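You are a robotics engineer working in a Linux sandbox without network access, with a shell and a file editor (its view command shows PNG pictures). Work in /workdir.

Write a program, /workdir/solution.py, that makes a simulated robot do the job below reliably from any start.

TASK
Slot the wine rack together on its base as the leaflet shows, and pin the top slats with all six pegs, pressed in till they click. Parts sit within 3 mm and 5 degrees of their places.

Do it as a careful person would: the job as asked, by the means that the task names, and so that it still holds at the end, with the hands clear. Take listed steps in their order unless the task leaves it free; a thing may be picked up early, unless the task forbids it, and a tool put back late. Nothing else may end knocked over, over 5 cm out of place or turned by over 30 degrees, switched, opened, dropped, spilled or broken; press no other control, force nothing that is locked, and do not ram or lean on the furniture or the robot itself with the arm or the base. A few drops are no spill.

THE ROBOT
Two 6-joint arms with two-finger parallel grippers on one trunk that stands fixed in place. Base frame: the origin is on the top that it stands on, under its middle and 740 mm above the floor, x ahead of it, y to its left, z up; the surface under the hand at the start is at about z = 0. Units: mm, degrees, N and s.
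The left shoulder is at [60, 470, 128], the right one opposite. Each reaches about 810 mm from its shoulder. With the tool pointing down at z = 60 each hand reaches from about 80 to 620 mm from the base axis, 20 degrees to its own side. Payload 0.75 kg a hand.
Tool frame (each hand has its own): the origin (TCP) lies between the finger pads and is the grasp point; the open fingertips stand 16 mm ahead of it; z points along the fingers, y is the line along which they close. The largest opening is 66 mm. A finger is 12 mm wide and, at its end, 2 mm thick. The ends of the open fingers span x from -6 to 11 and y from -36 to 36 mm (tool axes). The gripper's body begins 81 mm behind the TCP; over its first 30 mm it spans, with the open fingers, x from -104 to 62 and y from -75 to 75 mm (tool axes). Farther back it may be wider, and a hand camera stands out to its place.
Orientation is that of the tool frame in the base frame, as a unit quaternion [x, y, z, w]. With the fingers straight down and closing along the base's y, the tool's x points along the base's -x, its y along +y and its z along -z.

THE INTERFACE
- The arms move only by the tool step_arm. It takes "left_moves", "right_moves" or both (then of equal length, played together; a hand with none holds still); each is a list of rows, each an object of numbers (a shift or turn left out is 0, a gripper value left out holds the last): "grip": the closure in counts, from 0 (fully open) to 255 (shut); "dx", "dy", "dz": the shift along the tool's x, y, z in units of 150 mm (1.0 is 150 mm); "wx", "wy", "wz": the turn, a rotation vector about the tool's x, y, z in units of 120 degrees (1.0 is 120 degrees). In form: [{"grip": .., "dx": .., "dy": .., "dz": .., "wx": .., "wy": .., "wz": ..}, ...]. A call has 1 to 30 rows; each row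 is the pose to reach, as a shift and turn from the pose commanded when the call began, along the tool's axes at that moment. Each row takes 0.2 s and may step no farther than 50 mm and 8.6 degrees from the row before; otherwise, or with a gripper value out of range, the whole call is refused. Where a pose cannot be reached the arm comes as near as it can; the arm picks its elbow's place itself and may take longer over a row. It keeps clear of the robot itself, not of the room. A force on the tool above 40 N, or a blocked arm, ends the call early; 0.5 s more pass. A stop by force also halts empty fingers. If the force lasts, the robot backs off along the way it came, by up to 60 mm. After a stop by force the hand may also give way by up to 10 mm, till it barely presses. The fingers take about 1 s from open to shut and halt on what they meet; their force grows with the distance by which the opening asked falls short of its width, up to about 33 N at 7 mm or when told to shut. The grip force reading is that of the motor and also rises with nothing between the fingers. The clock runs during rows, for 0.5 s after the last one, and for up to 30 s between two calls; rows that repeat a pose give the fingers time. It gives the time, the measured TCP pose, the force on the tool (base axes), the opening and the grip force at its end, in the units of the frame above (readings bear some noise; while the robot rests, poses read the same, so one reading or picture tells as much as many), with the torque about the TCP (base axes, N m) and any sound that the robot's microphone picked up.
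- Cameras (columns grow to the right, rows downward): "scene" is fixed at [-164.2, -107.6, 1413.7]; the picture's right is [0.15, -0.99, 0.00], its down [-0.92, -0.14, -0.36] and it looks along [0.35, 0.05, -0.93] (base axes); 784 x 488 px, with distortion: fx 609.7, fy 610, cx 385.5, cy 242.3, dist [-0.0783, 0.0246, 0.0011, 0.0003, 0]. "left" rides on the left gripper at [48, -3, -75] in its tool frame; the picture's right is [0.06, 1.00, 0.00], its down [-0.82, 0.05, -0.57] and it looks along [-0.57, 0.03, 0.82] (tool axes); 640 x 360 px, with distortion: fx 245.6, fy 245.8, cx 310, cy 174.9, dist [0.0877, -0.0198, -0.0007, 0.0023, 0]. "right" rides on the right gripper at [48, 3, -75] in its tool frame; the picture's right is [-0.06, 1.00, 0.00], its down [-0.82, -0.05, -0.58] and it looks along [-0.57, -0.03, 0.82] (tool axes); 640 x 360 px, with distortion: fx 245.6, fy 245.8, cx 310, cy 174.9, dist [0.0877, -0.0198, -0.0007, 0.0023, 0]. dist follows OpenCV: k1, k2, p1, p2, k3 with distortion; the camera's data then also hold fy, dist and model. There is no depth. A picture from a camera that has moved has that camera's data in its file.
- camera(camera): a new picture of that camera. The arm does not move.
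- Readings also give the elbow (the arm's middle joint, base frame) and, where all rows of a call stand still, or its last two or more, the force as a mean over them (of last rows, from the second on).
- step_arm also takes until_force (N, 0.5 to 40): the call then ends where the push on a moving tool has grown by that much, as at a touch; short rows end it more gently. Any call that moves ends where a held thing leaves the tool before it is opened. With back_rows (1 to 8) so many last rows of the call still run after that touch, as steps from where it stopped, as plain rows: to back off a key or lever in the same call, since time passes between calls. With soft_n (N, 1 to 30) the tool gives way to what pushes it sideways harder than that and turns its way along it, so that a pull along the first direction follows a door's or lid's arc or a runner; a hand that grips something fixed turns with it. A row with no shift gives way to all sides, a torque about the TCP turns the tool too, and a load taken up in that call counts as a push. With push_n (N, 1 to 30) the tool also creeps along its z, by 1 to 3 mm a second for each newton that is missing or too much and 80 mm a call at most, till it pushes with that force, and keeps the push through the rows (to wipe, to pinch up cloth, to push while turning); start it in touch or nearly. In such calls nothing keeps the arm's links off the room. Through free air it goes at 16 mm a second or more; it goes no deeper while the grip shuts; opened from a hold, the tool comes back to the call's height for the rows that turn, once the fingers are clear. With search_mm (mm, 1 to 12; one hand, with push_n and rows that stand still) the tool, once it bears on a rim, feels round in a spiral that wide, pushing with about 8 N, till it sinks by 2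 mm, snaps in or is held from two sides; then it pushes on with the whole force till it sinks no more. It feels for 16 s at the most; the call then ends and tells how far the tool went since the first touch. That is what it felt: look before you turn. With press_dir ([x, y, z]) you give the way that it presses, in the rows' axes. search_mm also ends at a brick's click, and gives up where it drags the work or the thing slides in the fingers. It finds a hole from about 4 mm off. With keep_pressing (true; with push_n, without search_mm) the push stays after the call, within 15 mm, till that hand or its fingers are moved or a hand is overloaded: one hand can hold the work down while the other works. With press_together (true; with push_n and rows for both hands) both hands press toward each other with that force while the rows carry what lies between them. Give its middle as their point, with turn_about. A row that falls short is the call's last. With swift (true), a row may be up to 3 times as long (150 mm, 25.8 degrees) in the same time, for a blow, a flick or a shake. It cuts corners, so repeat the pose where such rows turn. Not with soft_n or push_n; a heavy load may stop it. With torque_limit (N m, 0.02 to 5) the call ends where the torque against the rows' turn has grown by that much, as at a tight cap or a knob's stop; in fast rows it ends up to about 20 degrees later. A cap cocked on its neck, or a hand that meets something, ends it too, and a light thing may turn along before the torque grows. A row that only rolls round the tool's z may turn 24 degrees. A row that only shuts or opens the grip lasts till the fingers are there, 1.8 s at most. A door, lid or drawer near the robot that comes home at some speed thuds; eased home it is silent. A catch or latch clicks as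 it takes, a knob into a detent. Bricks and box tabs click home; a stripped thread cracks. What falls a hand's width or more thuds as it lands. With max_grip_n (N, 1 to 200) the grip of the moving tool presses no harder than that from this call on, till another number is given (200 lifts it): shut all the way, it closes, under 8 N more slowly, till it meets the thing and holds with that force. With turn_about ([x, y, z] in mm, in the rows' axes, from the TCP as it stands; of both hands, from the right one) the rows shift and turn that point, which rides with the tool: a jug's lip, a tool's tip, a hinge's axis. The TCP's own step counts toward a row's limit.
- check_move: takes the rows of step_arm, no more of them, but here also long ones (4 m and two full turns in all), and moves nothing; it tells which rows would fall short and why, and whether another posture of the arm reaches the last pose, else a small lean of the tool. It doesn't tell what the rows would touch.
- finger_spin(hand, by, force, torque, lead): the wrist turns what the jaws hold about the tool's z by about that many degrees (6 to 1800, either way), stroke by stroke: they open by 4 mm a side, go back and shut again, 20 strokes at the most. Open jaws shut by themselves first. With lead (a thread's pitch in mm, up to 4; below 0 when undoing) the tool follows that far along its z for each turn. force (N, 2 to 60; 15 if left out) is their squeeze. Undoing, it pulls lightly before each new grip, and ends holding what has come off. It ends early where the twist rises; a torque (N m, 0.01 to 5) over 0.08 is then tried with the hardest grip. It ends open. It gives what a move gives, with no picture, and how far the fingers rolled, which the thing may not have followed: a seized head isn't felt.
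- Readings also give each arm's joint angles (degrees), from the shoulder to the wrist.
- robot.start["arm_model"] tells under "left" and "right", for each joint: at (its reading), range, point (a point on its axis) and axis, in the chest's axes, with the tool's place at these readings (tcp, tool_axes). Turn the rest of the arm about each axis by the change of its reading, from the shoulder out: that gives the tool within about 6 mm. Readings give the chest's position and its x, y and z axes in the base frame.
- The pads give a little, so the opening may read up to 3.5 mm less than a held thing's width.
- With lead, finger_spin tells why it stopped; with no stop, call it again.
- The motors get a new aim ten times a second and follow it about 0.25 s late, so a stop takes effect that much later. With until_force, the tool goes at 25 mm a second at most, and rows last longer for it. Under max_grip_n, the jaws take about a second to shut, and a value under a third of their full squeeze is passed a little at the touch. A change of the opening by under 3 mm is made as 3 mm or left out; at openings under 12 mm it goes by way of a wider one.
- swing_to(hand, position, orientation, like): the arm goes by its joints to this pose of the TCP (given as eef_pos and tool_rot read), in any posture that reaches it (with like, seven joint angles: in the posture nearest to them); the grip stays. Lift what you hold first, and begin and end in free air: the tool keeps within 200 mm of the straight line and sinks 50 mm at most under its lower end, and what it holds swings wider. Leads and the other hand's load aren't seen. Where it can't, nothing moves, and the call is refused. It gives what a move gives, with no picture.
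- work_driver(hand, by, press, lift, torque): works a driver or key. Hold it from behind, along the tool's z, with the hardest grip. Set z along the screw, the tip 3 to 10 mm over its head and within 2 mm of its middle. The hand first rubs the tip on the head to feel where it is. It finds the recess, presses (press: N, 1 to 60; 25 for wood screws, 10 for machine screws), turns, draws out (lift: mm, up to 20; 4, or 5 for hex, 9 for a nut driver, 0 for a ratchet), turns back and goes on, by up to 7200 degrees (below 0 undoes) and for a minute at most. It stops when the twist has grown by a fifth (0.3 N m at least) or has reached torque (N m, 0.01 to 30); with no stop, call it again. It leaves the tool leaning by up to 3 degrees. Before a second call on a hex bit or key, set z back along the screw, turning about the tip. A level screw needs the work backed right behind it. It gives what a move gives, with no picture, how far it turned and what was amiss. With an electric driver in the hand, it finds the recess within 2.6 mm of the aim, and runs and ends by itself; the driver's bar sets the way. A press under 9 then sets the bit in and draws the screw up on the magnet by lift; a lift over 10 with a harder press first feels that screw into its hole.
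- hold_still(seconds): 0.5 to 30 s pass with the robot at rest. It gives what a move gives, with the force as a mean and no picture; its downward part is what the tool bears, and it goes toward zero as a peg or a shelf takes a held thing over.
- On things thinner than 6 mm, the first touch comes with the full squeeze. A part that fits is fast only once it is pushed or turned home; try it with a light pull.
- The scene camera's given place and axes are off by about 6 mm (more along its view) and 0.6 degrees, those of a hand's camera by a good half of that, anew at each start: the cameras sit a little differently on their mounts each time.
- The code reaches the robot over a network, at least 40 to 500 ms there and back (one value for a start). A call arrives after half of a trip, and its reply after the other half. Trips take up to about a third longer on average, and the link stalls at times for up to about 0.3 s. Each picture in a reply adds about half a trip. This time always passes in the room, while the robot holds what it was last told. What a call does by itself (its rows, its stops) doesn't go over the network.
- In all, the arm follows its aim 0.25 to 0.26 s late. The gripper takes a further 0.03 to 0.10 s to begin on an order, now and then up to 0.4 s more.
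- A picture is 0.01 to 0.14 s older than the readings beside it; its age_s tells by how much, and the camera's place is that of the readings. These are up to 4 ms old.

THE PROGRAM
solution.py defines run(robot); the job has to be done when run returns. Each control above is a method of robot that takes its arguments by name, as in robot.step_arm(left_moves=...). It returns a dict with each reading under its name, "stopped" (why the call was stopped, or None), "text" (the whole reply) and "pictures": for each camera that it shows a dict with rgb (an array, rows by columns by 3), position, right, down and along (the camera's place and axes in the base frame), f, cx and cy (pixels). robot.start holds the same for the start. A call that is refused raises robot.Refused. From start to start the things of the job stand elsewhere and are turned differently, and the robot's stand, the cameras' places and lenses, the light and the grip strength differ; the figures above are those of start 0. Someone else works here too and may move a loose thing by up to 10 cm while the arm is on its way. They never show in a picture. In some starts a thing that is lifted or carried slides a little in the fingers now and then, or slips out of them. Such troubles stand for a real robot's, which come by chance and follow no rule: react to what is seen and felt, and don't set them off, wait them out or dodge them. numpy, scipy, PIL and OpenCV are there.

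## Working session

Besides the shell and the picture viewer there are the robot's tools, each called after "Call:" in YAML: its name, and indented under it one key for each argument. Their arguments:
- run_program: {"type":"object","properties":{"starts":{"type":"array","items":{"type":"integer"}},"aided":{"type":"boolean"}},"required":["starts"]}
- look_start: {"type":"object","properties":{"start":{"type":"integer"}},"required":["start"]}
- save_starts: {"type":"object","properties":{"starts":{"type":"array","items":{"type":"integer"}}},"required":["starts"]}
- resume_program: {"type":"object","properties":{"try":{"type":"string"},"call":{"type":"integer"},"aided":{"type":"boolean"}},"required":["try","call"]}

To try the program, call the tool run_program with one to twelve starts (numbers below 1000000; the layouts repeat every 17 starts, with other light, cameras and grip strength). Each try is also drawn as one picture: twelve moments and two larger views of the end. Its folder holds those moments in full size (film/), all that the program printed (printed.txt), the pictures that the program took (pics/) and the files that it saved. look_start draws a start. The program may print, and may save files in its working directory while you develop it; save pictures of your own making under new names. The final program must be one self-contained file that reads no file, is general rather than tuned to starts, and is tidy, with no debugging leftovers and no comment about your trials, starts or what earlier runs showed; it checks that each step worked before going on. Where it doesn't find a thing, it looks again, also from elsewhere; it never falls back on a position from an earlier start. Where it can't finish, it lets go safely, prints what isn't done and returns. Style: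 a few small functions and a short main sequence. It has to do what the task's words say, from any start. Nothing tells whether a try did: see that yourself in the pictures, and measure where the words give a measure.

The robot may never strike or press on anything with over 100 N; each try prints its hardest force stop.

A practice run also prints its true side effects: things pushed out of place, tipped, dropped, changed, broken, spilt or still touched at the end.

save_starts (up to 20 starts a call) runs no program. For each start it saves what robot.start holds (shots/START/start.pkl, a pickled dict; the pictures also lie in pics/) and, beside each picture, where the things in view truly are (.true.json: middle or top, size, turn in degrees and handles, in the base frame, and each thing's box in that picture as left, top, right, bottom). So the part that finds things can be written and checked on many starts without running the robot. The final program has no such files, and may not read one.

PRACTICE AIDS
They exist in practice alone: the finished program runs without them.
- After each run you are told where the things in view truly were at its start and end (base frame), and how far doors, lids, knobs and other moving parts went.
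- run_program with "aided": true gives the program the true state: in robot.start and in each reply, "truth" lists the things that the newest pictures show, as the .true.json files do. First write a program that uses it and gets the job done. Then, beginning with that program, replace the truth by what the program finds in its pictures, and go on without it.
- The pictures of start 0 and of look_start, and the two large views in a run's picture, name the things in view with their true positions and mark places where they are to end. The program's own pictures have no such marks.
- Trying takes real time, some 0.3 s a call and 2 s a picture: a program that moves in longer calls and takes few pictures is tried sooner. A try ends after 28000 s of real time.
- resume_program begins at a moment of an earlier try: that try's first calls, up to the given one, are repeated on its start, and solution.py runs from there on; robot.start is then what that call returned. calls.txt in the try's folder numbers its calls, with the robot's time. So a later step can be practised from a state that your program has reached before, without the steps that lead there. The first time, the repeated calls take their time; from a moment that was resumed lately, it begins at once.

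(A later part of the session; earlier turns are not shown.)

```bash
cd /workdir; cat src/a_math.py src/b_shapes.py src/c_arm.py
```

```text
"""Builds the wine rack: rails, notched boards, rails, drilled boards, slats, pegs.

All lengths are in mm and all angles in degrees. Poses are 4 x 4 matrices in the base frame.
"""
import contextlib
import copy

import cv2
import numpy as np
from scipy.sparse.csgraph import dijkstra
from scipy.spatial import ConvexHull
from scipy.spatial.transform import Rotation

cv2.setNumThreads(1)


class Trouble(Exception):
    """A step did not work out."""


class NoWay(Trouble):
    """An arm cannot get to where it is wanted."""


# ---------------------------------------------------------------- poses

def shift(x=0.0, y=0.0, z=0.0):
    T = np.zeros(np.broadcast(x, y, z).shape + (4, 4)) + np.eye(4)
    T[..., 0, 3], T[..., 1, 3], T[..., 2, 3] = x, y, z
    return T


def turn(axis, degrees):
    a = np.radians(degrees)
    i, j = {'x': (1, 2), 'y': (2, 0), 'z': (0, 1)}[axis]
    T = np.zeros(np.shape(a) + (4, 4)) + np.eye(4)
    T[..., i, i] = T[..., j, j] = np.cos(a)
    T[..., j, i], T[..., i, j] = np.sin(a), -np.sin(a)
    return T


def inverse(T):
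    out = np.zeros_like(T) + np.eye(4)
    out[..., :3, :3] = np.swapaxes(T[..., :3, :3], -1, -2)
    out[..., :3, 3:] = -out[..., :3, :3] @ T[..., :3, 3:]
    return out


def apply(T, points):
    return points @ T[:3, :3].T + T[:3, 3]


def twist(v):
    """The pose for a shift and a rotation vector."""
    T = shift(v[..., 0], v[..., 1], v[..., 2])
    T[..., :3, :3] = Rotation.from_rotvec(v[..., 3:], degrees=True).as_matrix()
    return T


def untwist(T):
    return np.concatenate([T[..., :3, 3], Rotation.from_matrix(T[..., :3, :3]).as_rotvec(degrees=True)], -1)


def carry_over(T):
    """Maps a small twist in the parent's axes to the same motion in the axes of T."""
    R = T[:3, :3].T
    return np.block([[R, np.radians(R @ np.cross(np.eye(3), T[:3, 3]).T)], [np.zeros((3, 3)), R]])


def norm(v):
    return np.sqrt((v * v).sum(-1))


def unit(v):
    return v / (norm(v)[..., None] + 1e-12)


def pointing(x, y, z, heading=0.0, lean=0.0, spin=0.0):
    """A tool pose with the fingers down, leaning towards a heading."""
    return shift(x, y, z) @ turn('z', heading) @ turn('y', 180 - np.asarray(lean)) @ turn('z', spin)


def combinations(*ranges):
    return [a.ravel() for a in np.meshgrid(*ranges, indexing='ij')]


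# ---------------------------------------------------------------- shapes
# An edge sample is a row of: point, tangent, the normals of its two faces, length.

class Hull:
    """A convex solid."""

    def __init__(self, corners):
        corners = np.array(corners, float)
        self.planes = np.unique(ConvexHull(corners).equations.round(4), axis=0)
        self.corners, self.low, self.high, self.T = corners, corners.min(0), corners.max(0), np.eye(4)

    def distance(self, points):
        return (points @ self.planes[:, :3].T + self.planes[:, 3]).max(-1)


class Prism:
    """An anticlockwise outline in x and z, swept along y."""

    def __init__(self, outline, thickness, T=np.eye(4)):
        flat = np.array(outline, float)
        self.corners, self.half, self.T = np.insert(flat, 1, 0, axis=1), thickness / 2, T
        self.low, self.high = self.corners.min(0) - [0, self.half, 0], self.corners.max(0) + [0, self.half, 0]
        mask = np.zeros(np.ceil(np.ptp(flat, axis=0)[::-1] * 2).astype(int) + 9, np.uint8)
        cv2.fillPoly(mask, [np.round(((flat - flat.min(0)) * 2 + 4) * 16).astype(np.int32)], 1, shift=4)
        outside, inside = (cv2.distanceTransform(m, cv2.DIST_L2, 5) for m in (1 - mask, mask))
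        self.field = (outside - inside + mask) / 2

    def distance(self, points):
        nearest = np.clip(points, self.low, self.high)
        cell = ((nearest - self.low) * 2 + 4.5).astype(int)
        flat = self.field[cell[..., 2], cell[..., 0]] + norm((points - nearest)[..., ::2])
        return np.maximum(flat, np.abs(points[..., 1]) - self.half)

    def edges(self, step):
        sides = np.roll(self.corners, -1, 0) - self.corners
        across = np.array([0, 1.0, 0])
        normals, rows = np.cross(across, unit(sides)), []
        for k, (corner, side) in enumerate(zip(self.corners, sides)):
            for face in (across, -across):
                rows += line_samples(corner + self.half * face, side, normals[k], face, step)
            rows += line_samples(corner - self.half * across, 2 * self.half * across, normals[k], normals[k - 1], step)
        rows = np.array(rows)
        rows[:, :12] = (rows[:, :12].reshape(-1, 3) @ self.T[:3, :3].T).reshape(-1, 12)
        rows[:, :3] += self.T[:3, 3]
        return rows


def line_samples(start, run, normal, other_normal, step):
    count = max(1, round(norm(run) / step))
    return [np.r_[start + run * (k + 0.5) / count, unit(run), normal, other_normal, norm(run) / count]
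            for k in range(count)]


def lathe_edges(profile, x=0.0, y=0.0, sides=20):
    """Edges of a profile of (radius, z) turned about a vertical axis."""
    points = np.insert(np.array(profile, float), 1, 0, axis=1)
    runs = np.diff(points, axis=0)
    normals, rows = np.cross([0, 1.0, 0], unit(runs)), []
    for k in range(sides):
        R, before, after = (turn('z', 360 * (k + d) / sides)[:3, :3] for d in (0, -0.5, 0.5))
        for i in range(1, len(runs)):
            rows.append(np.r_[R @ points[i], R[:, 1], R @ normals[i - 1], R @ normals[i],
                              2 * np.pi * points[i, 0] / sides])
            if runs[i, 2] > 0:
                rows += line_samples(R @ points[i], R @ runs[i], before @ normals[i], after @ normals[i], 2.5)
    return np.array(rows) + np.r_[x, y, np.zeros(11)]


def hole_edges(x, y, z, radius):
    return lathe_edges([(radius + 1, z), (radius, z), (radius, z - 1)], x, y, 14)


def round_hull(profile):
    return Hull([(r * np.cos(a), r * np.sin(a), z) for r, z in profile for a in np.arange(12) * np.pi / 6])


def box_hull(low, high):
    return Hull(np.stack(combinations(*zip(low, high)), 1))


def notch(x, width=16.0, depth=8.0):
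    """A chamfered cut, as (x, depth) from right to left."""
    half = [(width / 2 + 2, 0), (width / 2, 2), (width / 2, depth)]
    return [(x + a, d) for a, d in half] + [(x - a, d) for a, d in half[::-1]]


def scallop(x, radius=38.4, depth=18.1):
    angles = np.linspace(1, -1, 9) * np.arccos(1 - depth / radius)
    return list(zip(x + radius * np.sin(angles), depth - radius + radius * np.cos(angles)))


def plank(length, height, thickness, top=(), bottom=(), T=np.eye(4)):
    half = length / 2
    outline = [(-half, 0)] + [(-x, d) for x, d in bottom] + [(half, 0), (half, height)]
    return Prism(outline + [(x, height - d) for x, d in top] + [(-half, height)], thickness, T)


LIGHT, DARK, BARE = range(3)
HALF_SPAN, RAIL_GAP, SLAT_PITCH = 105.0, 58.0, 56.0


class Kind:
    """What the parts of one sort share: shape, colour, and how they rest on the table."""

    def __init__(self, name, colour, wood, extra_edges=(), rest=np.eye(4), backing=()):
        self.name, self.colour, self.wood, self.solids, self.rest = name, colour, wood, [*wood, *backing], rest
        self.edges = np.vstack([s.edges(5.0) for s in wood if isinstance(s, Prism)] + list(extra_edges))
        self.points = np.vstack([self.edges[::2, :3]] + [solid.corners for solid in backing])
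        self.low, self.high = self.edges[:, :3].min(0), self.edges[:, :3].max(0)
        self.middle = (self.low + self.high) / 2
        self.inner_points = np.vstack([self.points, (self.points + self.middle) / 2])
        self.flip = shift(*self.middle) @ turn('x', 180) @ shift(*-self.middle)

    def lying(self, R):
        """The pose in which the part, turned by R, rests on the table."""
        x, y, _ = apply(R, self.middle)
        return shift(-x, -y, -apply(R, self.points)[:, 2].min()) @ R

    def righted(self, T):
        """A part that is the same either way up never counts as upside down."""
        return np.where(self in REVERSIBLE and T[..., 2:3, 2:3] < -0.7, T @ self.flip, T)


def distance_to(solids, points):
    return np.min([solid.distance(apply(inverse(solid.T), points)) for solid in solids], 0)


BOARD_CUTS = notch(RAIL_GAP) + notch(-RAIL_GAP)
RAIL_CUTS = notch(HALF_SPAN) + scallop(44) + scallop(-44) + notch(-HALF_SPAN)
GROOVES = [p for k in (1, 0, -1) for p in notch(k * SLAT_PITCH, 40.6, 3)]
PEG_SHAFT, PEG_HEAD = [(2.5, 0), (4, 3), (4, 26)], [(8, 26), (8, 36.5), (6.5, 38)]

BASE = Kind('base', LIGHT, [plank(195, 15.5, 160)] + [
    plank(170, 36, 15, BOARD_CUTS, T=shift(x) @ turn('z', 90)) for x in (-HALF_SPAN, HALF_SPAN)])
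RAIL = Kind('rail', DARK, [plank(250, 56, 15, RAIL_CUTS, RAIL_CUTS)])
NOTCHED = Kind('notched board', LIGHT, [plank(170, 76, 15, BOARD_CUTS, BOARD_CUTS)])
DRILLED = Kind('drilled board', LIGHT, [plank(170, 76, 15, GROOVES, BOARD_CUTS)],
               [hole_edges(k * SLAT_PITCH, 0, 73, 4.0) for k in (-1, 0, 1)])
SLAT = Kind('slat', DARK, [plank(250, 12, 40)], [hole_edges(x, 0, 12, 4.3) for x in (-HALF_SPAN, HALF_SPAN)])
PEG = Kind('peg', LIGHT, [round_hull(PEG_SHAFT), round_hull(PEG_HEAD)],
           [lathe_edges([(0, 0)] + PEG_SHAFT + PEG_HEAD + [(0, 38)])], rest=shift(-18.7, 0, 3.2) @ turn('y', 80))
REVERSIBLE = (RAIL, NOTCHED, SLAT)
HOLDER = Kind('peg holder', LIGHT, [plank(124, 22, 68)])
# The leaflet is known by its dark drawing of the rack from above.
LEAFLET = Kind('leaflet', DARK, [plank(101, 64, 6, T=turn('x', -30) @ shift(0, 2.5, 16))],
               backing=[Hull([(x, y, z) for x in (-312, 109) for y, z in ((0, 0), (153, 266), (195, 0))])])


# ---------------------------------------------------------------- arms

UPPER_ARM, ELBOW_OFFSET, FOREARM, HAND = 300.0, 60.0, 300.0, 199.7
JOINT_AXES = (2, 1, 1, 2, 1, 2)
LOWEST = np.array([-150, -75, 15, -170, 12, -170.0])
HIGHEST = np.array([150, 69, 170, 170, 123, 170.0])
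OPEN = 66.0
# A joint comes to rest SAG beyond its command, and friction holds it back by STICK. Both have a fixed part
# and a part for each 100 mm of the lever by which the hand's weight acts on the joint.
SAG = np.array([[0, -0.15, 0.33, 0, 0, 0], [0, 0.32, 0, 0.42, 0.25, 0]])
STICK = np.array([[0.16, 0.25, 0.37, 0.13, 0.22, 0.15], [0, 0.17, 0, 0, 0, 0]])
STIFFNESS = np.array([5.0, 4.6, 4.3, 1.9, 2.6, 0.25])  # N m for a degree
NEGLIGIBLE = np.array([0.045, 0.045, 0.06, 0.15, 0.1, 0.25])

TIP_X, TIP_WIDTH = 3.2, 12.4
FINGER_CORNERS = [(TIP_X * (z > 0) + side * x, y, z) for side in (-1, 1) for x, y, z in (
    (TIP_WIDTH / 2, 0, 16), (TIP_WIDTH / 2, 2, 16), (16.5, 26, -34), (24, 28, -48), (31, 0, -57), (24, 28, -60),
    (20, 35, -81), (18, 0, -81))]
FINGERS = [Hull(np.array(FINGER_CORNERS) * [1, side, 1]) for side in (1, -1)]
LINK_BOXES = [
    (0, (-55, -60, -70), (55, 60, 30)),
    (1, (-20, -25, 0), (20, 25, 300)),
    (2, (-80, -55, -25), (25, 55, 60)),
    (2, (-20, -28, 60), (20, 28, 170)),
    (3, (-28, -35, -130), (28, 35, 22)),
    (4, (-28, -34, -12), (45, 34, 70)),
    (5, (-35, -25, -132), (25, 25, -105)),
    (5, (-22, -76, -108), (22, 76, -78)),
    (5, (22, -10, -88), (61, 10, -66)),
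    (5, (-105, -24, -140), (-35, 24, -88))]
LINKS = [(frame, box_hull(low, high)) for frame, low, high in LINK_BOXES]


def chain(q):
    """The six link frames, seen from the shoulder; the last is the tool."""
    F = [turn('z', q[..., 0])]
    F.append(F[-1] @ turn('y', q[..., 1]))
    F.append(F[-1] @ shift(ELBOW_OFFSET, 0, UPPER_ARM) @ turn('y', q[..., 2]))
    F.append(F[-1] @ shift(0, 0, FOREARM) @ turn('z', q[..., 3]))
    F.append(F[-1] @ turn('y', q[..., 4]))
    F.append(F[-1] @ turn('z', q[..., 5]) @ shift(0, 0, HAND))
    return F


def unchain(T):
    """Joint angles for tool poses seen from the shoulder; NaN where they are too far."""
    wrist = T[..., :3, 3] - HAND * T[..., :3, 2]
    upper, kink = np.hypot(UPPER_ARM, ELBOW_OFFSET), np.arctan2(ELBOW_OFFSET, UPPER_ARM)
    cosine = (norm(wrist) ** 2 - upper ** 2 - FOREARM ** 2) / (2 * upper * FOREARM)
    bend = np.arccos(np.where(np.abs(cosine) <= 1, cosine, np.nan))
    raised = (np.arctan2(norm(wrist[..., :2]), wrist[..., 2]) - kink
              - np.arctan2(FOREARM * np.sin(bend), upper + FOREARM * np.cos(bend)))
    waist, shoulder, elbow = np.degrees([np.arctan2(wrist[..., 1], wrist[..., 0]), raised, bend + kink])
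    M = inverse(turn('z', waist) @ turn('y', shoulder + elbow)) @ T
    hand = np.degrees([np.arctan2(M[..., 1, 2], M[..., 0, 2]), np.arccos(np.clip(M[..., 2, 2], -1, 1)),
                       np.arctan2(M[..., 2, 1], -M[..., 2, 0])])
    return np.stack([waist, shoulder, elbow, *hand], -1)


def joint_torques(q, along, force):
    """What a force on the hand, this far from the wrist, does to each joint (N m)."""
    F = chain(q)
    point = (F[5] @ shift(0, 0, along - HAND))[..., :3, 3]
    return np.stack([np.cross(f[..., :3, axis], point - f[..., :3, 3]) @ force / 1000
                     for f, axis in zip(F, JOINT_AXES)], -1)


def lag(q, ways):
    """How far the joints are commanded beyond q to get there, each moving one way or the other or not at all."""
    levers = joint_torques(q, 100, [0, 0, -10])
    return ways * (STICK[0] + STICK[1] * levers) - SAG[0] - SAG[1] * levers


def picture_pose(picture):
    T = shift(*picture['position'])
    T[:3, :3] = Rotation.from_matrix(np.array([picture[k] for k in ('right', 'down', 'along')]).T).as_matrix()
    return T


class Arm:
    """One arm with its camera, and what has been learnt about its true geometry."""
    DOUBT = np.r_[[3.0] * 6, 5, 5, 5, 0.4, 0.4, 0.01, 3, 3, 5, 0.5, 0.5, 0.5]

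    def __init__(self, name, side, start):
        self.name, self.side = name, side
        self.shoulder = self.root = shift(60, 470 * side, 128)
        self.offset = np.zeros(6)
        self.read(start)
        self.given_mount = self.mount = inverse(self.as_read(self.q)) @ picture_pose(start['pictures'][name])
        self.command, self.bias, self.ways = self.q, np.zeros(6), np.zeros(6)
        self.load = self.grip = self.thickness = None

    def read(self, reply):
        T = shift(*reply[self.name + '_eef_pos'])
        T[:3, :3] = Rotation.from_quat(reply[self.name + '_tool_rot']).as_matrix()
        self.q = unchain(inverse(self.shoulder) @ T)
        self.width, self.angles = reply[self.name + '_width'], reply[self.name + '_joint angles']

    def as_read(self, q):
        return self.shoulder @ chain(q)[5]

    def frames(self, q):
        return [self.root @ F for F in chain(q + self.offset)]

    def pose(self):
        return self.frames(self.q)[5]

    def solve(self, T):
        """The joint readings that truly put the tool at T; NaN where it cannot get."""
        q = unchain(inverse(self.root) @ T) - self.offset
        return np.where(np.all((q > LOWEST) & (q < HIGHEST), -1)[..., None], q, np.nan)

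    def commands_for(self, postures):
        """The joint commands that make the arm pass through these postures in spite of sag and friction."""
        drift, ways = 0, []
        for step in np.diff(np.vstack([self.q, postures]), axis=0):
            drift = np.clip(drift + step / NEGLIGIBLE, -1, 1)
            ways.append(np.round(0.55 * drift))
        self.ways = ways[-1]
        return postures + lag(postures, np.array(ways)) - self.bias

    def parked(self):
        return unchain(inverse(self.shoulder) @ pointing(270, 440 * self.side, 310, -60 * self.side, 5))

    def solids(self, q):
        F = self.frames(q)
        fingers = [(hull, F[5] @ shift(0, side * self.width / 2)) for hull, side in zip(FINGERS, (1, -1))]
        return fingers + [(hull, F[k]) for k, hull in LINKS]

    def posture_at(self, picture):
        return unchain(inverse(self.shoulder) @ picture_pose(picture) @ inverse(self.given_mount))

    def camera(self, q):
        """The camera's pose, and how it changes with the unknowns."""
        F = self.frames(q)
        T = F[5] @ self.mount
        joints = [carry_over(inverse(f) @ T)[:, 3 + axis] for f, axis in zip(F, JOINT_AXES)]
        return T, np.c_[np.array(joints).T, carry_over(inverse(self.root) @ T), np.eye(6)]

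    def nudge(self, step):
        self.offset = self.offset + step[:6]
        self.root, self.mount = self.root @ twist(step[6:12]), self.mount @ twist(step[12:])


class SceneCamera:
    DOUBT = np.array([6, 6, 12, 0.6, 0.6, 0.6])
    name = 'scene'

    def __init__(self, start):
        self.T = picture_pose(start['pictures']['scene'])

    def posture_at(self, picture):
        return None

    def camera(self, q):
        return self.T, np.eye(6)

    def nudge(self, step):
        self.T = self.T @ twist(step)
```

```bash
cd /workdir; cat src/d_vision.py
```

```text
# ---------------------------------------------------------------- seeing

def lookup(image, pixels):
    flat = pixels.reshape(-1, pixels.shape[-2], 2).astype(np.float32)
    found = cv2.remap(image, flat, None, cv2.INTER_LINEAR, borderMode=cv2.BORDER_REPLICATE)
    return found.reshape(pixels.shape[:-1] + image.shape[2:])


def ramp(value, low, high):
    return np.clip((value - low) / (high - low), 0, 1)


def hidden(eye, points, solids, margin=0.0):
    """Tells which points lie behind any of the posed solids."""
    out, along = np.zeros(len(points), bool), 0.02 + 0.96 * np.linspace(0, 1, 12) ** 1.5
    for solid, T in solids:
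        into = inverse(T @ solid.T)
        p = apply(into, points)
        ray = apply(into, eye) - p + 1e-9
        a, b = (solid.low - margin - p) / ray, (solid.high + margin - p) / ray
        near, far = np.minimum(a, b), np.maximum(a, b)
        enter = np.maximum(np.maximum(near[:, 0], near[:, 1]), np.maximum(near[:, 2], 0))
        leave = np.minimum(np.minimum(far[:, 0], far[:, 1]), np.minimum(far[:, 2], 1))
        i = np.flatnonzero((leave > enter) & ~out)
        if len(i):
            t = enter[i, None] + (leave - enter)[i, None] * along
            out[i] = solid.distance(p[i, None] + t[..., None] * ray[i, None]).min(1) < margin - 0.1
    return out


class Part:
    DOUBT = np.zeros(6)

    def __init__(self, kind):
        self.kind, self.T, self.slot, self.home = kind, None, None, False
        self.last_seen, self.plainness, self.failed_holds = None, 1.0, []

    def lose(self):
        self.last_seen, self.T, self.slot, self.home = copy.copy(self), None, None, False

    def fallen(self):
        return self.kind is not PEG and self.T[2, 2] < 0.7

    def solids(self):
        return [(solid, self.T) for solid in self.kind.solids]

    def middle(self):
        return apply(self.T, self.kind.middle)

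    def nudge(self, step):
        self.T = self.T @ twist(step)


class Sight:
    """A picture with its camera model."""
    DOUBT = np.array([0.3, 0.3, 0.3, 0.06, 0.06, 0.06])

    def __init__(self, owner, picture, arms):
        self.owner, self.q = owner, owner.posture_at(picture)
        self.postures = [(arm, arm.q) for arm in arms]
        self.focal = np.array([picture['f'], picture['fy']], np.float32)
        self.centre = np.array([picture['cx'], picture['cy']], np.float32)
        self.distortion = [float(k) for k in picture['dist'][:4]]
        self.image = cv2.GaussianBlur(picture['rgb'].astype(np.float32), (0, 0), 0.6)
        self.size, self.wobble = np.array(self.image.shape[1::-1]), np.eye(4)
        self.refresh()

    def nudge(self, step):
        self.wobble = self.wobble @ twist(step)
        self.refresh()

    def refresh(self):
        T, self.leverage = self.owner.camera(self.q)
        self.T = T @ self.wobble

    def pixels(self, local):
        depth = np.maximum(local[..., 2], 1)
        x, y = local[..., 0] / depth, local[..., 1] / depth
        k1, k2, p1, p2 = self.distortion
        r = np.minimum(x * x + y * y, 2.6)
        a, xy = 1 + r * (k1 + k2 * r), 2 * x * y
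        return np.stack([x * a + p1 * xy + p2 * (r + 2 * x * x),
                         y * a + p2 * xy + p1 * (r + 2 * y * y)], -1) * self.focal + self.centre

    def project(self, points):
        return self.pixels(apply(inverse(self.T).astype(points.dtype), points))

    def shows(self, pixels, border=3):
        u, v = pixels[..., 0], pixels[..., 1]
        return (u > border) & (v > border) & (u < self.size[0] - 1 - border) & (v < self.size[1] - 1 - border)

    def table_colours(self):
        x, y = combinations(np.arange(150, 550, 10.0), np.arange(-550, 551, 10.0))
        pixels = self.project(np.c_[x, y, 0 * x])
        colours = lookup(self.image, pixels)[self.shows(pixels)]
        return colours[(colours[:, 1] > 70) & (colours[:, 1] < 220)]

    def classify(self, table):
        """Maps how much each pixel looks like light wood, dark wood and bare table."""
        smooth = cv2.GaussianBlur(self.image, (0, 0), 0.7)
        red, green, blue = cv2.split(cv2.log((smooth + 10) / (table + 10).astype(np.float32)))
        redness, yellowness = red - green, green - blue
        glare, gloom = ramp(smooth[..., 0], 225, 245), 1 - ramp(green, -0.7, -0.3)
        light = ramp(yellowness - 0.5 * np.maximum(redness, 0) + 0.05 * glare - 0.06 * gloom, 0.07, 0.15)
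        dark = (1 - light) * ramp(redness, 0.05, 0.11) * ramp(redness - yellowness, 0.02, 0.08)
        self.classes = cv2.merge([light, dark, (1 - light - dark) * ramp(green, -0.9, -0.65)])

    def trace(self, parts, others=()):
        """For each part, the edge samples that this camera can see."""
        self.refresh()
        facing = [self.facing_edges(part) for part in parts]
        points = np.vstack([apply(p.T, E[:, :3] + 0.4 * unit(E[:, 6:9] + E[:, 9:12])) for p, E in zip(parts, facing)])
        eye = self.T[:3, 3]
        clear = ~hidden(eye, points, self.robot_solids(), 1.5)
        clear[clear] = ~hidden(eye, points[clear], [s for part in [*parts, *others] for s in part.solids()])
        groups = np.split(clear, np.cumsum([len(E) for E in facing])[:-1])
        return [Trace(self, part, E[keep]) for part, E, keep in zip(parts, facing, groups) if keep.sum() > 3]

    def robot_solids(self):
        solids = [solid for arm, q in self.postures for solid in arm.solids(q)]
        return [(hull, T) for hull, T in solids if hull.distance(apply(inverse(T), self.T[:3, 3])) > 4]

    def silhouette(self, points):
        """A mask of the pixels that a convex thing covers."""
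        local, mask = apply(inverse(self.T), points), np.zeros(self.image.shape[:2], np.uint8)
        if (local[:, 2] > 10).any():
            outline = cv2.convexHull(np.round(self.pixels(local[local[:, 2] > 10])).astype(np.int32))
            cv2.polylines(cv2.fillConvexPoly(mask, outline, 1), [outline], True, 1, 4)
        return mask > 0

    def facing_edges(self, part):
        E, A = part.kind.edges, inverse(self.T) @ part.T
        view = unit(inverse(A)[:3, 3] - E[:, :3])
        one, other = (view * E[:, 6:9]).sum(1), (view * E[:, 9:12]).sum(1)
        outline = (one > 0) != (other > 0)
        crease = ((E[:, 6:9] * E[:, 9:12]).sum(1) < 0.8) & (np.minimum(one, other) > 0.1)
        local = apply(A, E[:, :3])
        return np.c_[E, outline][(outline | crease) & (local[:, 2] > 20) & self.shows(self.pixels(local))]


class Trace:
    """The visible edges of one part in one picture."""

    def __init__(self, sight, part, edges):
        self.sight, self.part, self.edges = sight, part, edges
        self.outline, self.across, self.matched = edges[:, 13], np.abs(edges[:, 3]) < 0.7, 0 * edges[:, 0]
        self.place()

    def place(self):
        E, pixels = self.edges, self.sight.pixels
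        self.A = inverse(self.sight.T) @ self.part.T
        self.local, R = apply(self.A, E[:, :3]), self.A[:3, :3].T
        self.at = pixels(self.local)
        along = pixels(self.local + 0.5 * E[:, 3:6] @ R) - self.at
        outward = pixels(self.local + 0.2 * (E[:, 6:9] + E[:, 9:12]) @ R) - self.at
        normal = unit(along)[:, ::-1] * [1, -1]
        self.normal = normal * np.where((outward * normal).sum(1) < 0, -1, 1)[:, None]
        self.weight = np.minimum(norm(along) * E[:, 12] / 2, 1.5)

    def evidence(self, moves, reach):
        """How well the edges would lie on the picture after each of these moves in the camera's axes."""
        pick = slice(None, None, 1 + len(self.edges) * len(moves) // 40000)
        moves = moves.astype(np.float32)
        at = self.sight.pixels(self.local[pick].astype(np.float32) @ np.swapaxes(moves[:, :3, :3], 1, 2)
                               + moves[:, None, :3, 3])
        step = (reach * self.normal[pick]).astype(np.float32)
        anything, colour = np.ones(3, 'f'), np.eye(3, dtype='f')[self.part.kind.colour]
        change = np.abs(lookup(self.sight.image, at - step) - lookup(self.sight.image, at + step)) @ anything
        inner, outer = (lookup(self.sight.classes, at + k * step) for k in (-1, 1))
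        edge = outer @ anything * change / (change + 60) + outer @ (anything - colour) * self.outline[pick]
        score = inner @ colour * edge - 0.3 * inner @ (anything - colour)
        return (score * self.sight.shows(at, 0)) @ self.weight[pick] * pick.step

    def match(self, spread):
        """Distances to the nearest fitting edges in the picture, and how clear those are."""
        reach = int(np.ceil(2.5 * spread)) + 3
        steps = np.arange(-reach, reach + 1)
        normal = self.normal[:, None]
        line, beside = self.at[:, None] + steps[:, None] * normal, 1.2 * normal[..., ::-1] * [-1, 1]
        colours = sum(lookup(self.sight.image, line + k * beside) for k in (-1, 0, 1)) / 3
        slope = norm(colours[:, 2:] - colours[:, :-2])
        contrast = (slope / ((colours[:, 2:] + colours[:, :-2]).sum(2) / 4 + 40))[:, 1:-1] ** 2
        inside = lookup(self.sight.classes, line[:, 2:-2] - 2 * normal)[..., self.part.kind.colour]
        peak = (slope[:, 1:-1] >= slope[:, :-2]) & (slope[:, 1:-1] > slope[:, 2:])
        clarity = contrast / (contrast + 0.01) * (0.15 + 0.85 * inside) * peak
        best = (clarity * np.exp(-0.5 * (steps[2:-2] / (spread + 0.5)) ** 2)).argmax(1)
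        row = np.arange(len(best))
        a, m, c = slope[row, best], slope[row, best + 1], slope[row, best + 2]
        fine = np.clip(0.5 * (a - c) / np.minimum(a - 2 * m + c, -1e-6), -0.5, 0.5)
        return steps[2:-2][best] + fine, clarity[row, best]

    def equations(self, spread):
        """Normal equations for a small twist of the part in its own axes."""
        self.place()
        error, clarity = self.match(spread)
        weight = self.weight * clarity / (1 + (error / (0.6 * spread)) ** 2)
        self.matched = self.weight * (np.abs(error) < 1) * ramp(clarity, 0.05, 0.3)
        moved = self.sight.pixels(self.local + 0.1 * self.A[:3, :3].T[:, None])
        slope = 10 * ((moved - self.at) * self.normal).sum(2).T
        J = np.c_[slope, np.radians(np.cross(self.edges[:, :3], slope))]
        return J.T * weight @ J, J.T @ (weight * error)


def best_step(score, covariance, reaches, samples, seed=0):
    """Searches the likely steps for the one that scores best, at ever finer scales."""
    random, best = np.random.default_rng(seed), np.zeros(len(covariance))
    centre = best
    for reach in reaches:
        steps = random.multivariate_normal(centre, covariance, samples, method='eigh', check_valid='ignore')
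        steps[:2] = best, centre
        elite = steps[np.argsort(-score(steps, reach))[:samples // 16]]
        best, centre = elite[0], elite[:len(elite) // 2].mean(0)
        covariance = 0.8 * (elite - centre).T @ (elite - centre) / len(elite) + 0.1 * covariance
    return best


class Belief:
    """A Kalman filter over the cameras' true geometry and the poses of all parts."""

    def __init__(self, things):
        ends = np.cumsum([len(thing.DOUBT) for thing in things])
        self.slots = {thing: np.arange(end - len(thing.DOUBT), end) for thing, end in zip(things, ends)}
        self.P, self.strayed = np.zeros((ends[-1], ends[-1])), np.zeros(ends[-1])
        for thing in things:
            self.forget(thing, np.diag(thing.DOUBT ** 2))

    def covariance(self, thing):
        return self.P[np.ix_(self.slots[thing], self.slots[thing])]

    def forget(self, thing, covariance):
        i = self.slots[thing]
        self.P[i], self.P[:, i], self.strayed[i] = 0, 0, 0
        self.P[np.ix_(i, i)] = covariance + 1e-5 * np.eye(len(i))

    def push(self, thing, step):
        thing.nudge(step)
        self.strayed = self.strayed.copy()
        self.strayed[self.slots[thing]] += step

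    def loosen(self, parts, doubt, frame):
        """Allows for the parts having moved together by about doubt, in the axes of frame."""
        G = np.zeros((len(self.P), 6))
        for part in parts:
            G[self.slots[part]] = carry_over(inverse(frame) @ part.T) * doubt
        self.P = self.P + G @ G.T

    def update(self, traces, spreads, keep=True):
        """Fits everything to the traced edges; with keep, the filter also grows surer."""
        sights = list(dict.fromkeys(trace.sight for trace in traces))
        known = len(self.P)
        slots = {**self.slots, **{s: known + 6 * k + np.arange(6) for k, s in enumerate(sights)}}
        prior = np.diag(np.r_[np.zeros(known), np.tile(Sight.DOUBT ** -2, len(sights))])
        prior[:known, :known] = np.linalg.inv(self.P)
        total = np.r_[self.strayed, np.ravel([untwist(s.wobble) for s in sights])]
        for spread in spreads:
            H, b = prior.copy(), -prior @ total
            for trace in traces:
                h, g = trace.equations(spread)
                back = -carry_over(trace.A)
                J = np.c_[np.eye(6), back, back @ trace.sight.leverage] / spread
                i = np.r_[slots[trace.part], slots[trace.sight], slots[trace.sight.owner]]
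                H[np.ix_(i, i)] += J.T @ h @ J
                b[i] += J.T @ g / spread
            step = np.linalg.solve(H, b)
            total += step
            for thing, i in slots.items():
                if getattr(thing, 'T', True) is not None:
                    thing.nudge(step[i])
        self.strayed = total[:known] * (not keep)
        if keep:
            P = np.linalg.inv(H)[:known, :known]
            self.P = (P + P.T) / 2


def agreement(traces, parts=None):
    """The share of the traced edges, or of these parts', that was found in the pictures, and their amount."""
    traces = [trace for trace in traces if parts is None or trace.part in parts]
    amount = sum(trace.weight.sum() for trace in traces)
    return sum(trace.matched.sum() for trace in traces) / (amount + 1e-9), amount


def likeness(traces, parts=None):
    """Like agreement, but the edges across a part, which alone show a shift along it, have to fit as well."""
    share, amount = agreement(traces, parts)
    found, sought = 5 + sum(np.array([trace.matched, trace.weight]) @ trace.across
                            for trace in traces if parts is None or trace.part in parts) + np.zeros(2)
    return min(share, 1.25 * found / sought), amount
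```

```bash
cd /workdir; cat src/e_find.py
```

```text
# ---------------------------------------------------------------- finding parts on the table

CELL, CORNER, CELLS = 3.0, np.array([-12.0, -696.0]), (268, 464)


def unexplained(sight, known):
    """The picture's class maps without what the robot and the known parts account for."""
    sight.refresh()
    classes = sight.classes.copy()
    for part in known:
        classes[sight.silhouette(apply(part.T, part.kind.points)), :BARE] = 0
    for hull, T in sight.robot_solids():
        classes[sight.silhouette(apply(T, hull.corners))] = 0
    return classes


def votes(sights, maps, colour, level):
    """From -1 to 1 for each cell at this height: is it filled with this colour, as seen from all sides?"""
    x, y = np.meshgrid(*((np.arange(n // 4) * 4 + 1.5) * CELL + c for n, c in zip(CELLS, CORNER)))
    total = np.zeros(CELLS[::-1] + (3,), np.float32)
    for sight, classes in zip(sights, maps):
        local = apply(inverse(sight.T), np.dstack([x, y, 0 * x + level])).astype(np.float32)
        sharpness = cv2.resize(np.minimum(sight.focal[0] / norm(local), 1) * (local[..., 2] > 0), CELLS)[..., None]
        total += sharpness * cv2.remap(classes, cv2.resize(sight.pixels(local), CELLS), None, cv2.INTER_LINEAR)
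    return (total[..., colour] - total[..., BARE]) / (total.sum(2) + 0.4)


def stencils(kind, rest):
    """For a few heights, weights that reward the part's section and punish the space round it."""
    reach = int(norm(apply(rest, kind.edges[:, :3])[:, :2]).max() / CELL) + 6
    x, y = np.meshgrid(*[np.arange(-reach, reach + 1) * CELL] * 2)
    top = apply(rest, kind.edges[:, :3])[:, 2].max()
    levels = (0.35 * top, 0.8 * top, top + 22)
    distances = [distance_to(kind.wood, apply(inverse(rest), np.dstack([x, y, 0 * x + z]))) for z in levels]
    near = cv2.dilate(np.uint8(np.minimum(*distances[:2]) < 0), np.ones((9, 9), np.uint8)) > 0
    out = []
    for level, distance in zip(levels, distances):
        inside, ring = distance < 0, near & (distance > 3)
        weights = inside / max(inside.sum(), 1) - 0.5 * ring / ring.sum()
        out.append((level, np.float32(weights * (0.4 if inside.any() else 0.2) * 1.4)))
    return out


def candidates(sights, known, kind, rest):
    """Likely poses of a part of this kind on the table, best first."""
    maps = [unexplained(sight, known) for sight in sights]
    layers = [(votes(sights, maps, kind.colour, level), weights) for level, weights in stencils(kind, rest)]
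    headings = {PEG: range(0, 360, 15), LEAFLET: range(-130, -49, 3)}.get(kind, range(0, 180, 3))
    best, best_heading = np.full(CELLS[::-1], -9, np.float32), np.zeros(CELLS[::-1])
    for heading in headings:
        score = 0
        for layer, weights in layers:
            M = cv2.getRotationMatrix2D((len(weights) // 2,) * 2, -heading, 1)
            score += cv2.filter2D(layer, -1, cv2.warpAffine(weights, M, weights.shape), borderType=cv2.BORDER_CONSTANT)
        best_heading[score > best] = heading
        best = np.maximum(best, score)
    j, i = np.nonzero((best == cv2.dilate(best, np.ones((7, 7), np.uint8))) & (best > 0.05))
    order = np.argsort(-best[j, i])[:40]
    i, j = i[order], j[order]
    return shift(CORNER[0] + CELL * i, CORNER[1] + CELL * j) @ turn('z', best_heading[j, i]) @ rest


def overlap(part, others):
    """How deep the part reaches into any of the others."""
    return max([-distance_to(b.kind.solids, apply(inverse(b.T) @ a.T, a.kind.inner_points)).min()
                for other in others for a, b in ((part, other), (other, part))], default=-99)


def remember(*things):
    return [(thing, dict(vars(thing))) for thing in things]


def restore(states):
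    for thing, state in states:
        vars(thing).update(state)


class Scene:
    """The parts, the cameras, and what is believed about them."""

    def __init__(self, start):
        self.arms = [Arm('left', 1, start), Arm('right', -1, start)]
        self.overview = SceneCamera(start)
        self.parts = [Part(kind) for kind, count in (
            (BASE, 1), (HOLDER, 1), (DRILLED, 2), (NOTCHED, 2), (RAIL, 4), (SLAT, 3), (LEAFLET, 1), (PEG, 6))
            for _ in range(count)]
        self.base, self.table_colour, self.random = self.parts[0], {}, np.random.default_rng(0)
        self.belief, self.phantoms = Belief([*self.arms, self.overview, *self.parts]), []

    def known(self, but=()):
        return [part for part in self.parts if part.T is not None and part not in but]

    def missing(self):
        return [part for part in self.parts if part.T is None]

    def loose(self):
        return [part for part in self.known() if part.kind in HOLDS and not part.home]

    def rack(self):
        return [self.base] + [part for part in self.known() if part.slot is not None]

    def fast(self):
        """The parts that cannot move but with the base: pressed pegs, and parts with others on top."""
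        top = max((part.slot[2, 3] for part in self.rack()[1:]), default=0)
        return [part for part in self.parts if part.home and (part.kind is PEG or part.slot[2, 3] < top)]

    def solids(self, but=()):
        return [solid for part in self.known([*but, *(arm.load for arm in self.arms)]) for solid in part.solids()]

    def other(self, arm):
        return self.arms[arm is self.arms[0]]

    def room(self, arm, solids, other_at=None):
        """What this arm has to keep clear of; the other arm is taken to be parked unless its posture is given."""
        other = self.other(arm)
        if other_at is None:
            return Room(TABLE + FIXTURES + solids + other.solids(other.parked()))
        return Room(TABLE + FIXTURES + solids + other.solids(other_at) + (other.load.solids() if other.load else []))

    def set_down(self, part, T, doubt):
        """Takes the part to be resting at about T."""
        part.T = part.kind.righted(T)
        self.belief.forget(part, 0)
        self.slide([part], doubt)

    def unsettle(self, part, doubt):
        """Allows for the part having shifted and tipped by about doubt."""
        self.belief.loosen([part], doubt * np.array([1.5, 1, 1, 2, 0.7, 0.7]), part.T @ shift(*part.kind.middle))

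    def slide(self, parts, doubt):
        """Allows for the parts having slid over the table together by about doubt."""
        heading = 120 / norm(parts[0].kind.high - parts[0].kind.low)
        self.belief.loosen(parts, doubt * np.array([1, 1, 0.01, 0.005, 0.005, heading]), shift(*parts[0].middle()))

    def traces(self, sights, parts):
        return [trace for sight in sights for trace in sight.trace(parts, self.known(parts))]

    def realign(self, parts, sights, reaches, covariance=None, samples=200):
        """Moves doubtful parts together to where they fit these pictures best, and tells how well."""
        traces = sorted(self.traces(sights, parts), key=lambda trace: -trace.weight.sum())[:4 + 2 * len(parts)]
        frame = parts[0].T
        views = [inverse(trace.sight.T) @ frame for trace in traces]

        def score(steps, reach):
            moves = twist(steps)
            return sum(t.evidence(A @ moves @ inverse(A), reach) for t, A in zip(traces, views)) + np.zeros(len(steps))

        best = best_step(score, self.belief.covariance(parts[0]) if covariance is None else covariance, reaches, samples)
        for part in parts:
            part.T = frame @ twist(best) @ inverse(frame) @ part.T
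        return score(best[None], 1.5)[0] / (agreement(traces)[1] + 20)

    def learn_colours(self, sights):
        for owner in (*self.arms, self.overview):
            colours = np.vstack([sight.table_colours() for sight in sights if sight.owner is owner])
            redness = colours[:, 0] / colours[:, 1]
            self.table_colour[owner] = np.median(colours[redness < np.percentile(redness, 50)], 0)
        for sight in sights:
            sight.classify(self.table_colour[sight.owner])

    def calibrate(self, owner, sights, seed=0):
        """Learns a camera's true geometry from its pictures of the known parts; tells how well they fit then."""
        for share, reaches in ((1.0, (14, 12, 10, 8, 6)), (0.1, (6, 5, 4, 3, 2, 2))):
            traces = self.traces(sights, self.known())
            step = best_step(lambda steps, reach: sum(t.evidence(twist(-steps @ t.sight.leverage.T), reach)
                                                      for t in traces) + np.zeros(len(steps)),
                             share * self.belief.covariance(owner), reaches, 400, seed)
            self.belief.push(owner, step)
        self.belief.update(self.traces(sights, self.known()), (3, 2, 2), keep=False)
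        traces = self.traces(sights, self.known())
        self.belief.update(traces, (1.5, 1, 1), keep=False)
        return agreement(traces)[0]

    def find_base(self, sights):
        """Finds the base in the overview and calibrates both arms on it."""
        overviews, guesses = [sight for sight in sights if sight.owner is self.overview], []
        for source in (overviews, sights):
            for T in candidates(source, [], BASE, BASE.rest)[:4]:
                self.set_down(self.base, T, 15.0)
                guesses.append((self.realign([self.base], overviews[-2:], (6, 4, 2.5, 1.5)), self.base.T))
        for _, T in sorted(guesses, key=lambda guess: -guess[0])[:3]:
            self.set_down(self.base, T, 15.0)
            before = remember(self.belief, self.overview, *self.arms, *sights)
            self.belief.update(self.traces(overviews, [self.base]), (2, 1, 1))
            if all(self.calibrate_surely(arm, [s for s in sights if s.owner is arm]) for arm in self.arms):
                return
            restore(before)
        self.base.T = None

    def calibrate_surely(self, arm, sights):
        things = self.belief, self.base, self.overview, *self.arms, *sights
        before, tries = remember(*things), []
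        while len(tries) < 5 and not any(fit > 0.75 for fit, _ in tries):
            restore(before)
            tries.append((self.calibrate(arm, sights, len(tries)), remember(*things)))
        fit, state = max(tries, key=lambda attempt: attempt[0])
        restore(state)
        self.belief.update(self.traces(sights, [self.base]), (1,))
        return fit > 0.55

    def place_missing(self, missing, sights, rejected):
        """Puts each missing part on the best free candidate."""
        for kind in dict.fromkeys(part.kind for part in missing):
            found = iter(candidates(sights, self.known(), kind, kind.rest))
            for part in [part for part in missing if part.kind is kind]:
                if not any(self.try_candidate(part, T, self.near_enough(part, sights), rejected) for T in found):
                    part.T = None

    def near_enough(self, part, sights):
        return [sight for sight in sights if part.kind is not PEG or sight.owner is not self.overview]

    def place_lost(self, part, sights):
        """Puts a part where it fits best: where it was last seen, or standing, lying or leaning somewhere else."""
        kind, others, fits = part.kind, self.known(), [(0.2, None)]
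        rests = [kind.lying(turn('x', angle)) for angle in (0, 90, -90)[:3 - (kind in REVERSIBLE)]] * (kind is not PEG)
        guesses = [T for rest in rests for T in [*candidates(sights, others, kind, rest)[:3], *self.landings(part, rest)]]
        for T in [part.last_seen.T] + guesses:
            for doubt in (0.5, 6.0)[:1 + (kind is not PEG)]:
                self.set_down(part, T, 4.0)
                self.unsettle(part, doubt)
                fit = self.realign([part], self.near_enough(part, sights), (6, 4, 2.5, 1.5), samples=300)
                fits.append((fit * (overlap(part, others) < 4), part.T))
        part.T = max(fits, key=lambda fit: fit[0])[1]
        if part.T is not None:
            self.set_down(part, part.T, 2.0)
            self.unsettle(part, 2.0)

    def landings(self, part, rest):
        """Poses in which the part may have landed, also on top of others, if it fell from where it was last seen."""
        (x, y, z), along = part.last_seen.middle(), part.last_seen.T[:2, 0]
        room = Room(self.solids([part]))
        for dx, dy, heading in self.random.normal([0, 0, np.degrees(np.arctan2(*along[::-1]))], [15, 15, 8], (3, 3)):
            fall = shift(x + dx, y + dy, np.linspace(z, 0, 60)) @ turn('z', heading) @ rest
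            yield fall[np.argmax(np.r_[room.gaps([(part.kind.points, fall[1:], 0)], 1.0) < 0, True])]

    def try_candidate(self, part, T, sights, rejected):
        part.T, small, fits = T, part.kind is PEG, []
        if any(kind is part.kind and norm(part.middle() - at) < 10 for kind, at in rejected):
            return False
        if overlap(part, self.known([part])) > (2.5 if small or part.kind is SLAT else 3.5):
            return False
        about = shift(*part.middle())
        for T in [T] + [about @ turn('z', 180) @ inverse(about) @ T] * small:
            self.set_down(part, T, 6.0 if part.kind in (PEG, LEAFLET) else 2.5)
            fits.append((self.realign([part], sights, (4, 2.5, 1.5)), part.T))
        fit, T = max(fits, key=lambda fit: fit[0])
        self.set_down(part, T, 3.0)
        return not small or fit > 0.4 and overlap(part, self.known([part])) < 2.5

    def sort_boards(self, boards, sights):
        """Tells the drilled boards from the notched ones by their top edges."""
        def fit(part, kind):
            guess = Part(kind)
            guess.T = part.T
            traces = [trace for sight in sights for trace in sight.trace([guess], self.known([part]))]
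            for trace in traces:
                trace.equations(1)
            return agreement(traces)[0]

        kinds = sorted((part.kind for part in boards), key=lambda kind: kind is NOTCHED)
        for part, kind in zip(sorted(boards, key=lambda p: fit(p, NOTCHED) - fit(p, DRILLED)), kinds):
            part.kind = kind

    def recalibrate_overview(self, sights):
        self.belief.forget(self.overview, np.diag(self.overview.DOUBT ** 2) / 4)
        overviews = [sight for sight in sights if sight.owner is self.overview]
        self.calibrate(self.overview, overviews[-1:])
        self.belief.update(self.traces(overviews, self.known()), (1,))

    def find(self, sights):
        """Looks for all missing parts in these pictures: first the large ones, then the pegs."""
        for small in (False, True):
            wanted, rejected = [part for part in self.missing() if (part.kind is PEG) == small], list(self.phantoms)
            for part in wanted:
                if part.last_seen:
                    self.place_lost(part, sights)
            self.sift(wanted, sights)
            for _ in range(4):
                missing = [part for part in wanted if part.T is None and (small or not part.last_seen)]
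                self.place_missing(missing, sights, rejected)
                wrong = self.sift(missing, sights)
                rejected += wrong
                if not wrong:
                    break
        self.belief.update(self.traces(sights, self.known()), (1,))

    def sift(self, parts, sights):
        """Fits those of the parts that have just been placed, and takes back the ones that do not show there."""
        fresh, wrong = [part for part in parts if part.T is not None], []
        traces = self.fit_fresh(fresh, sights) if fresh else []
        for part in fresh:
            share, amount = likeness([t for t in traces if self.near_enough(part, [t.sight])], [part])
            if share < (0.53 if part.kind is PEG else 0.45) or amount < 15:
                wrong.append((part.kind, part.middle()))
                part.T = None
            elif part.last_seen and norm(part.middle() - part.last_seen.middle()) < 3:
                part.slot, part.home, part.plainness = part.last_seen.slot, part.last_seen.home, 0.6 * part.plainness
        return wrong

    def fit_fresh(self, fresh, sights):
        self.belief.update(self.traces(sights, self.known()), (2, 1.5), keep=False)
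        self.sort_boards([part for part in fresh if part.kind in (NOTCHED, DRILLED)], sights)
        for part in fresh:
            if part.kind is not PEG:
                self.realign([part], sights, (4, 2.5, 1.5), np.diag([15.0 ** 2, 0, 0, 0, 0, 0]), 64)
        traces = self.traces(sights, self.known())
        self.belief.update(traces, (1.5, 1, 1), keep=False)
        return traces

    def follow(self, sights, doubtful=()):
        """Follows all parts in new pictures; those that are no longer where they were count as missing."""
        for part in self.known(self.rack() + [arm.load for arm in self.arms]):
            self.slide([part], 0.15)
        self.slide(self.rack(), 0.3)
        for arm in self.arms:
            self.belief.P[arm_joints := self.belief.slots[arm][:6], arm_joints] += 0.01 ** 2
        for part in doubtful:
            self.realign([part], sights, (6, 4, 2.5, 1.5))
        traces = self.traces(sights, self.known())
        self.belief.update(traces, (2.5, 1.5, 1, 1))
        astray = [part for part in self.known() if self.is_astray(part, traces)]
        for part in astray:
            if part.slot is None or self.base not in astray:
                self.chase(part, sights)
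        return traces

    def is_astray(self, part, traces):
        """Tells whether the part is not where it was thought to be. The base stands for all that is fast on it."""
        fast = self.fast()
        share, amount = likeness(traces, [part, *fast * (part is self.base)])
        if part.kind is PEG:
            return share < 0.22 * part.plainness and amount > 25 and not part.home
        return share < (0.15 if part in fast else 0.35) * part.plainness and amount > (100 if part in fast else 60)

    def chase(self, part, sights):
        """Seeks a part ever farther from where it was; if it is not there, it counts as missing."""
        group = self.rack() if part is self.base else [part]
        before = remember(self.belief, self.overview, *self.arms, *self.parts, *sights)
        holder = next((arm for arm in self.arms if arm.load is part), None)
        for far in (1, 4, 8)[:2 + (part is self.base)]:
            if holder:
                self.belief.loosen(group, [4 * far, 1, 4 * far, 2, 6 * far + 12 * (part.kind is PEG), 2], holder.pose())
            elif part.slot is not None or part.fallen():
                self.unsettle(part, 2.5 * far)
            else:
                self.slide(group, 7.0 * (far if part is self.base else 1))
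            self.realign(group, sights, (10, 7, 5, 3, 2, 1.5), samples=300 * far)
            traces = self.traces(sights, group)
            self.belief.update(traces, (2.5, 1.5, 1, 1))
            share, amount = likeness(traces)
            if share > 0.45 and amount > 15:
                part.home = part.home and misfit(self, part, part.slot).max() < 3
                return
            restore(before)
        if holder or part is self.base:
            part.plainness *= 0.8
            raise Trouble('the %s cannot be made out' % part.kind.name)
        part.lose()
```

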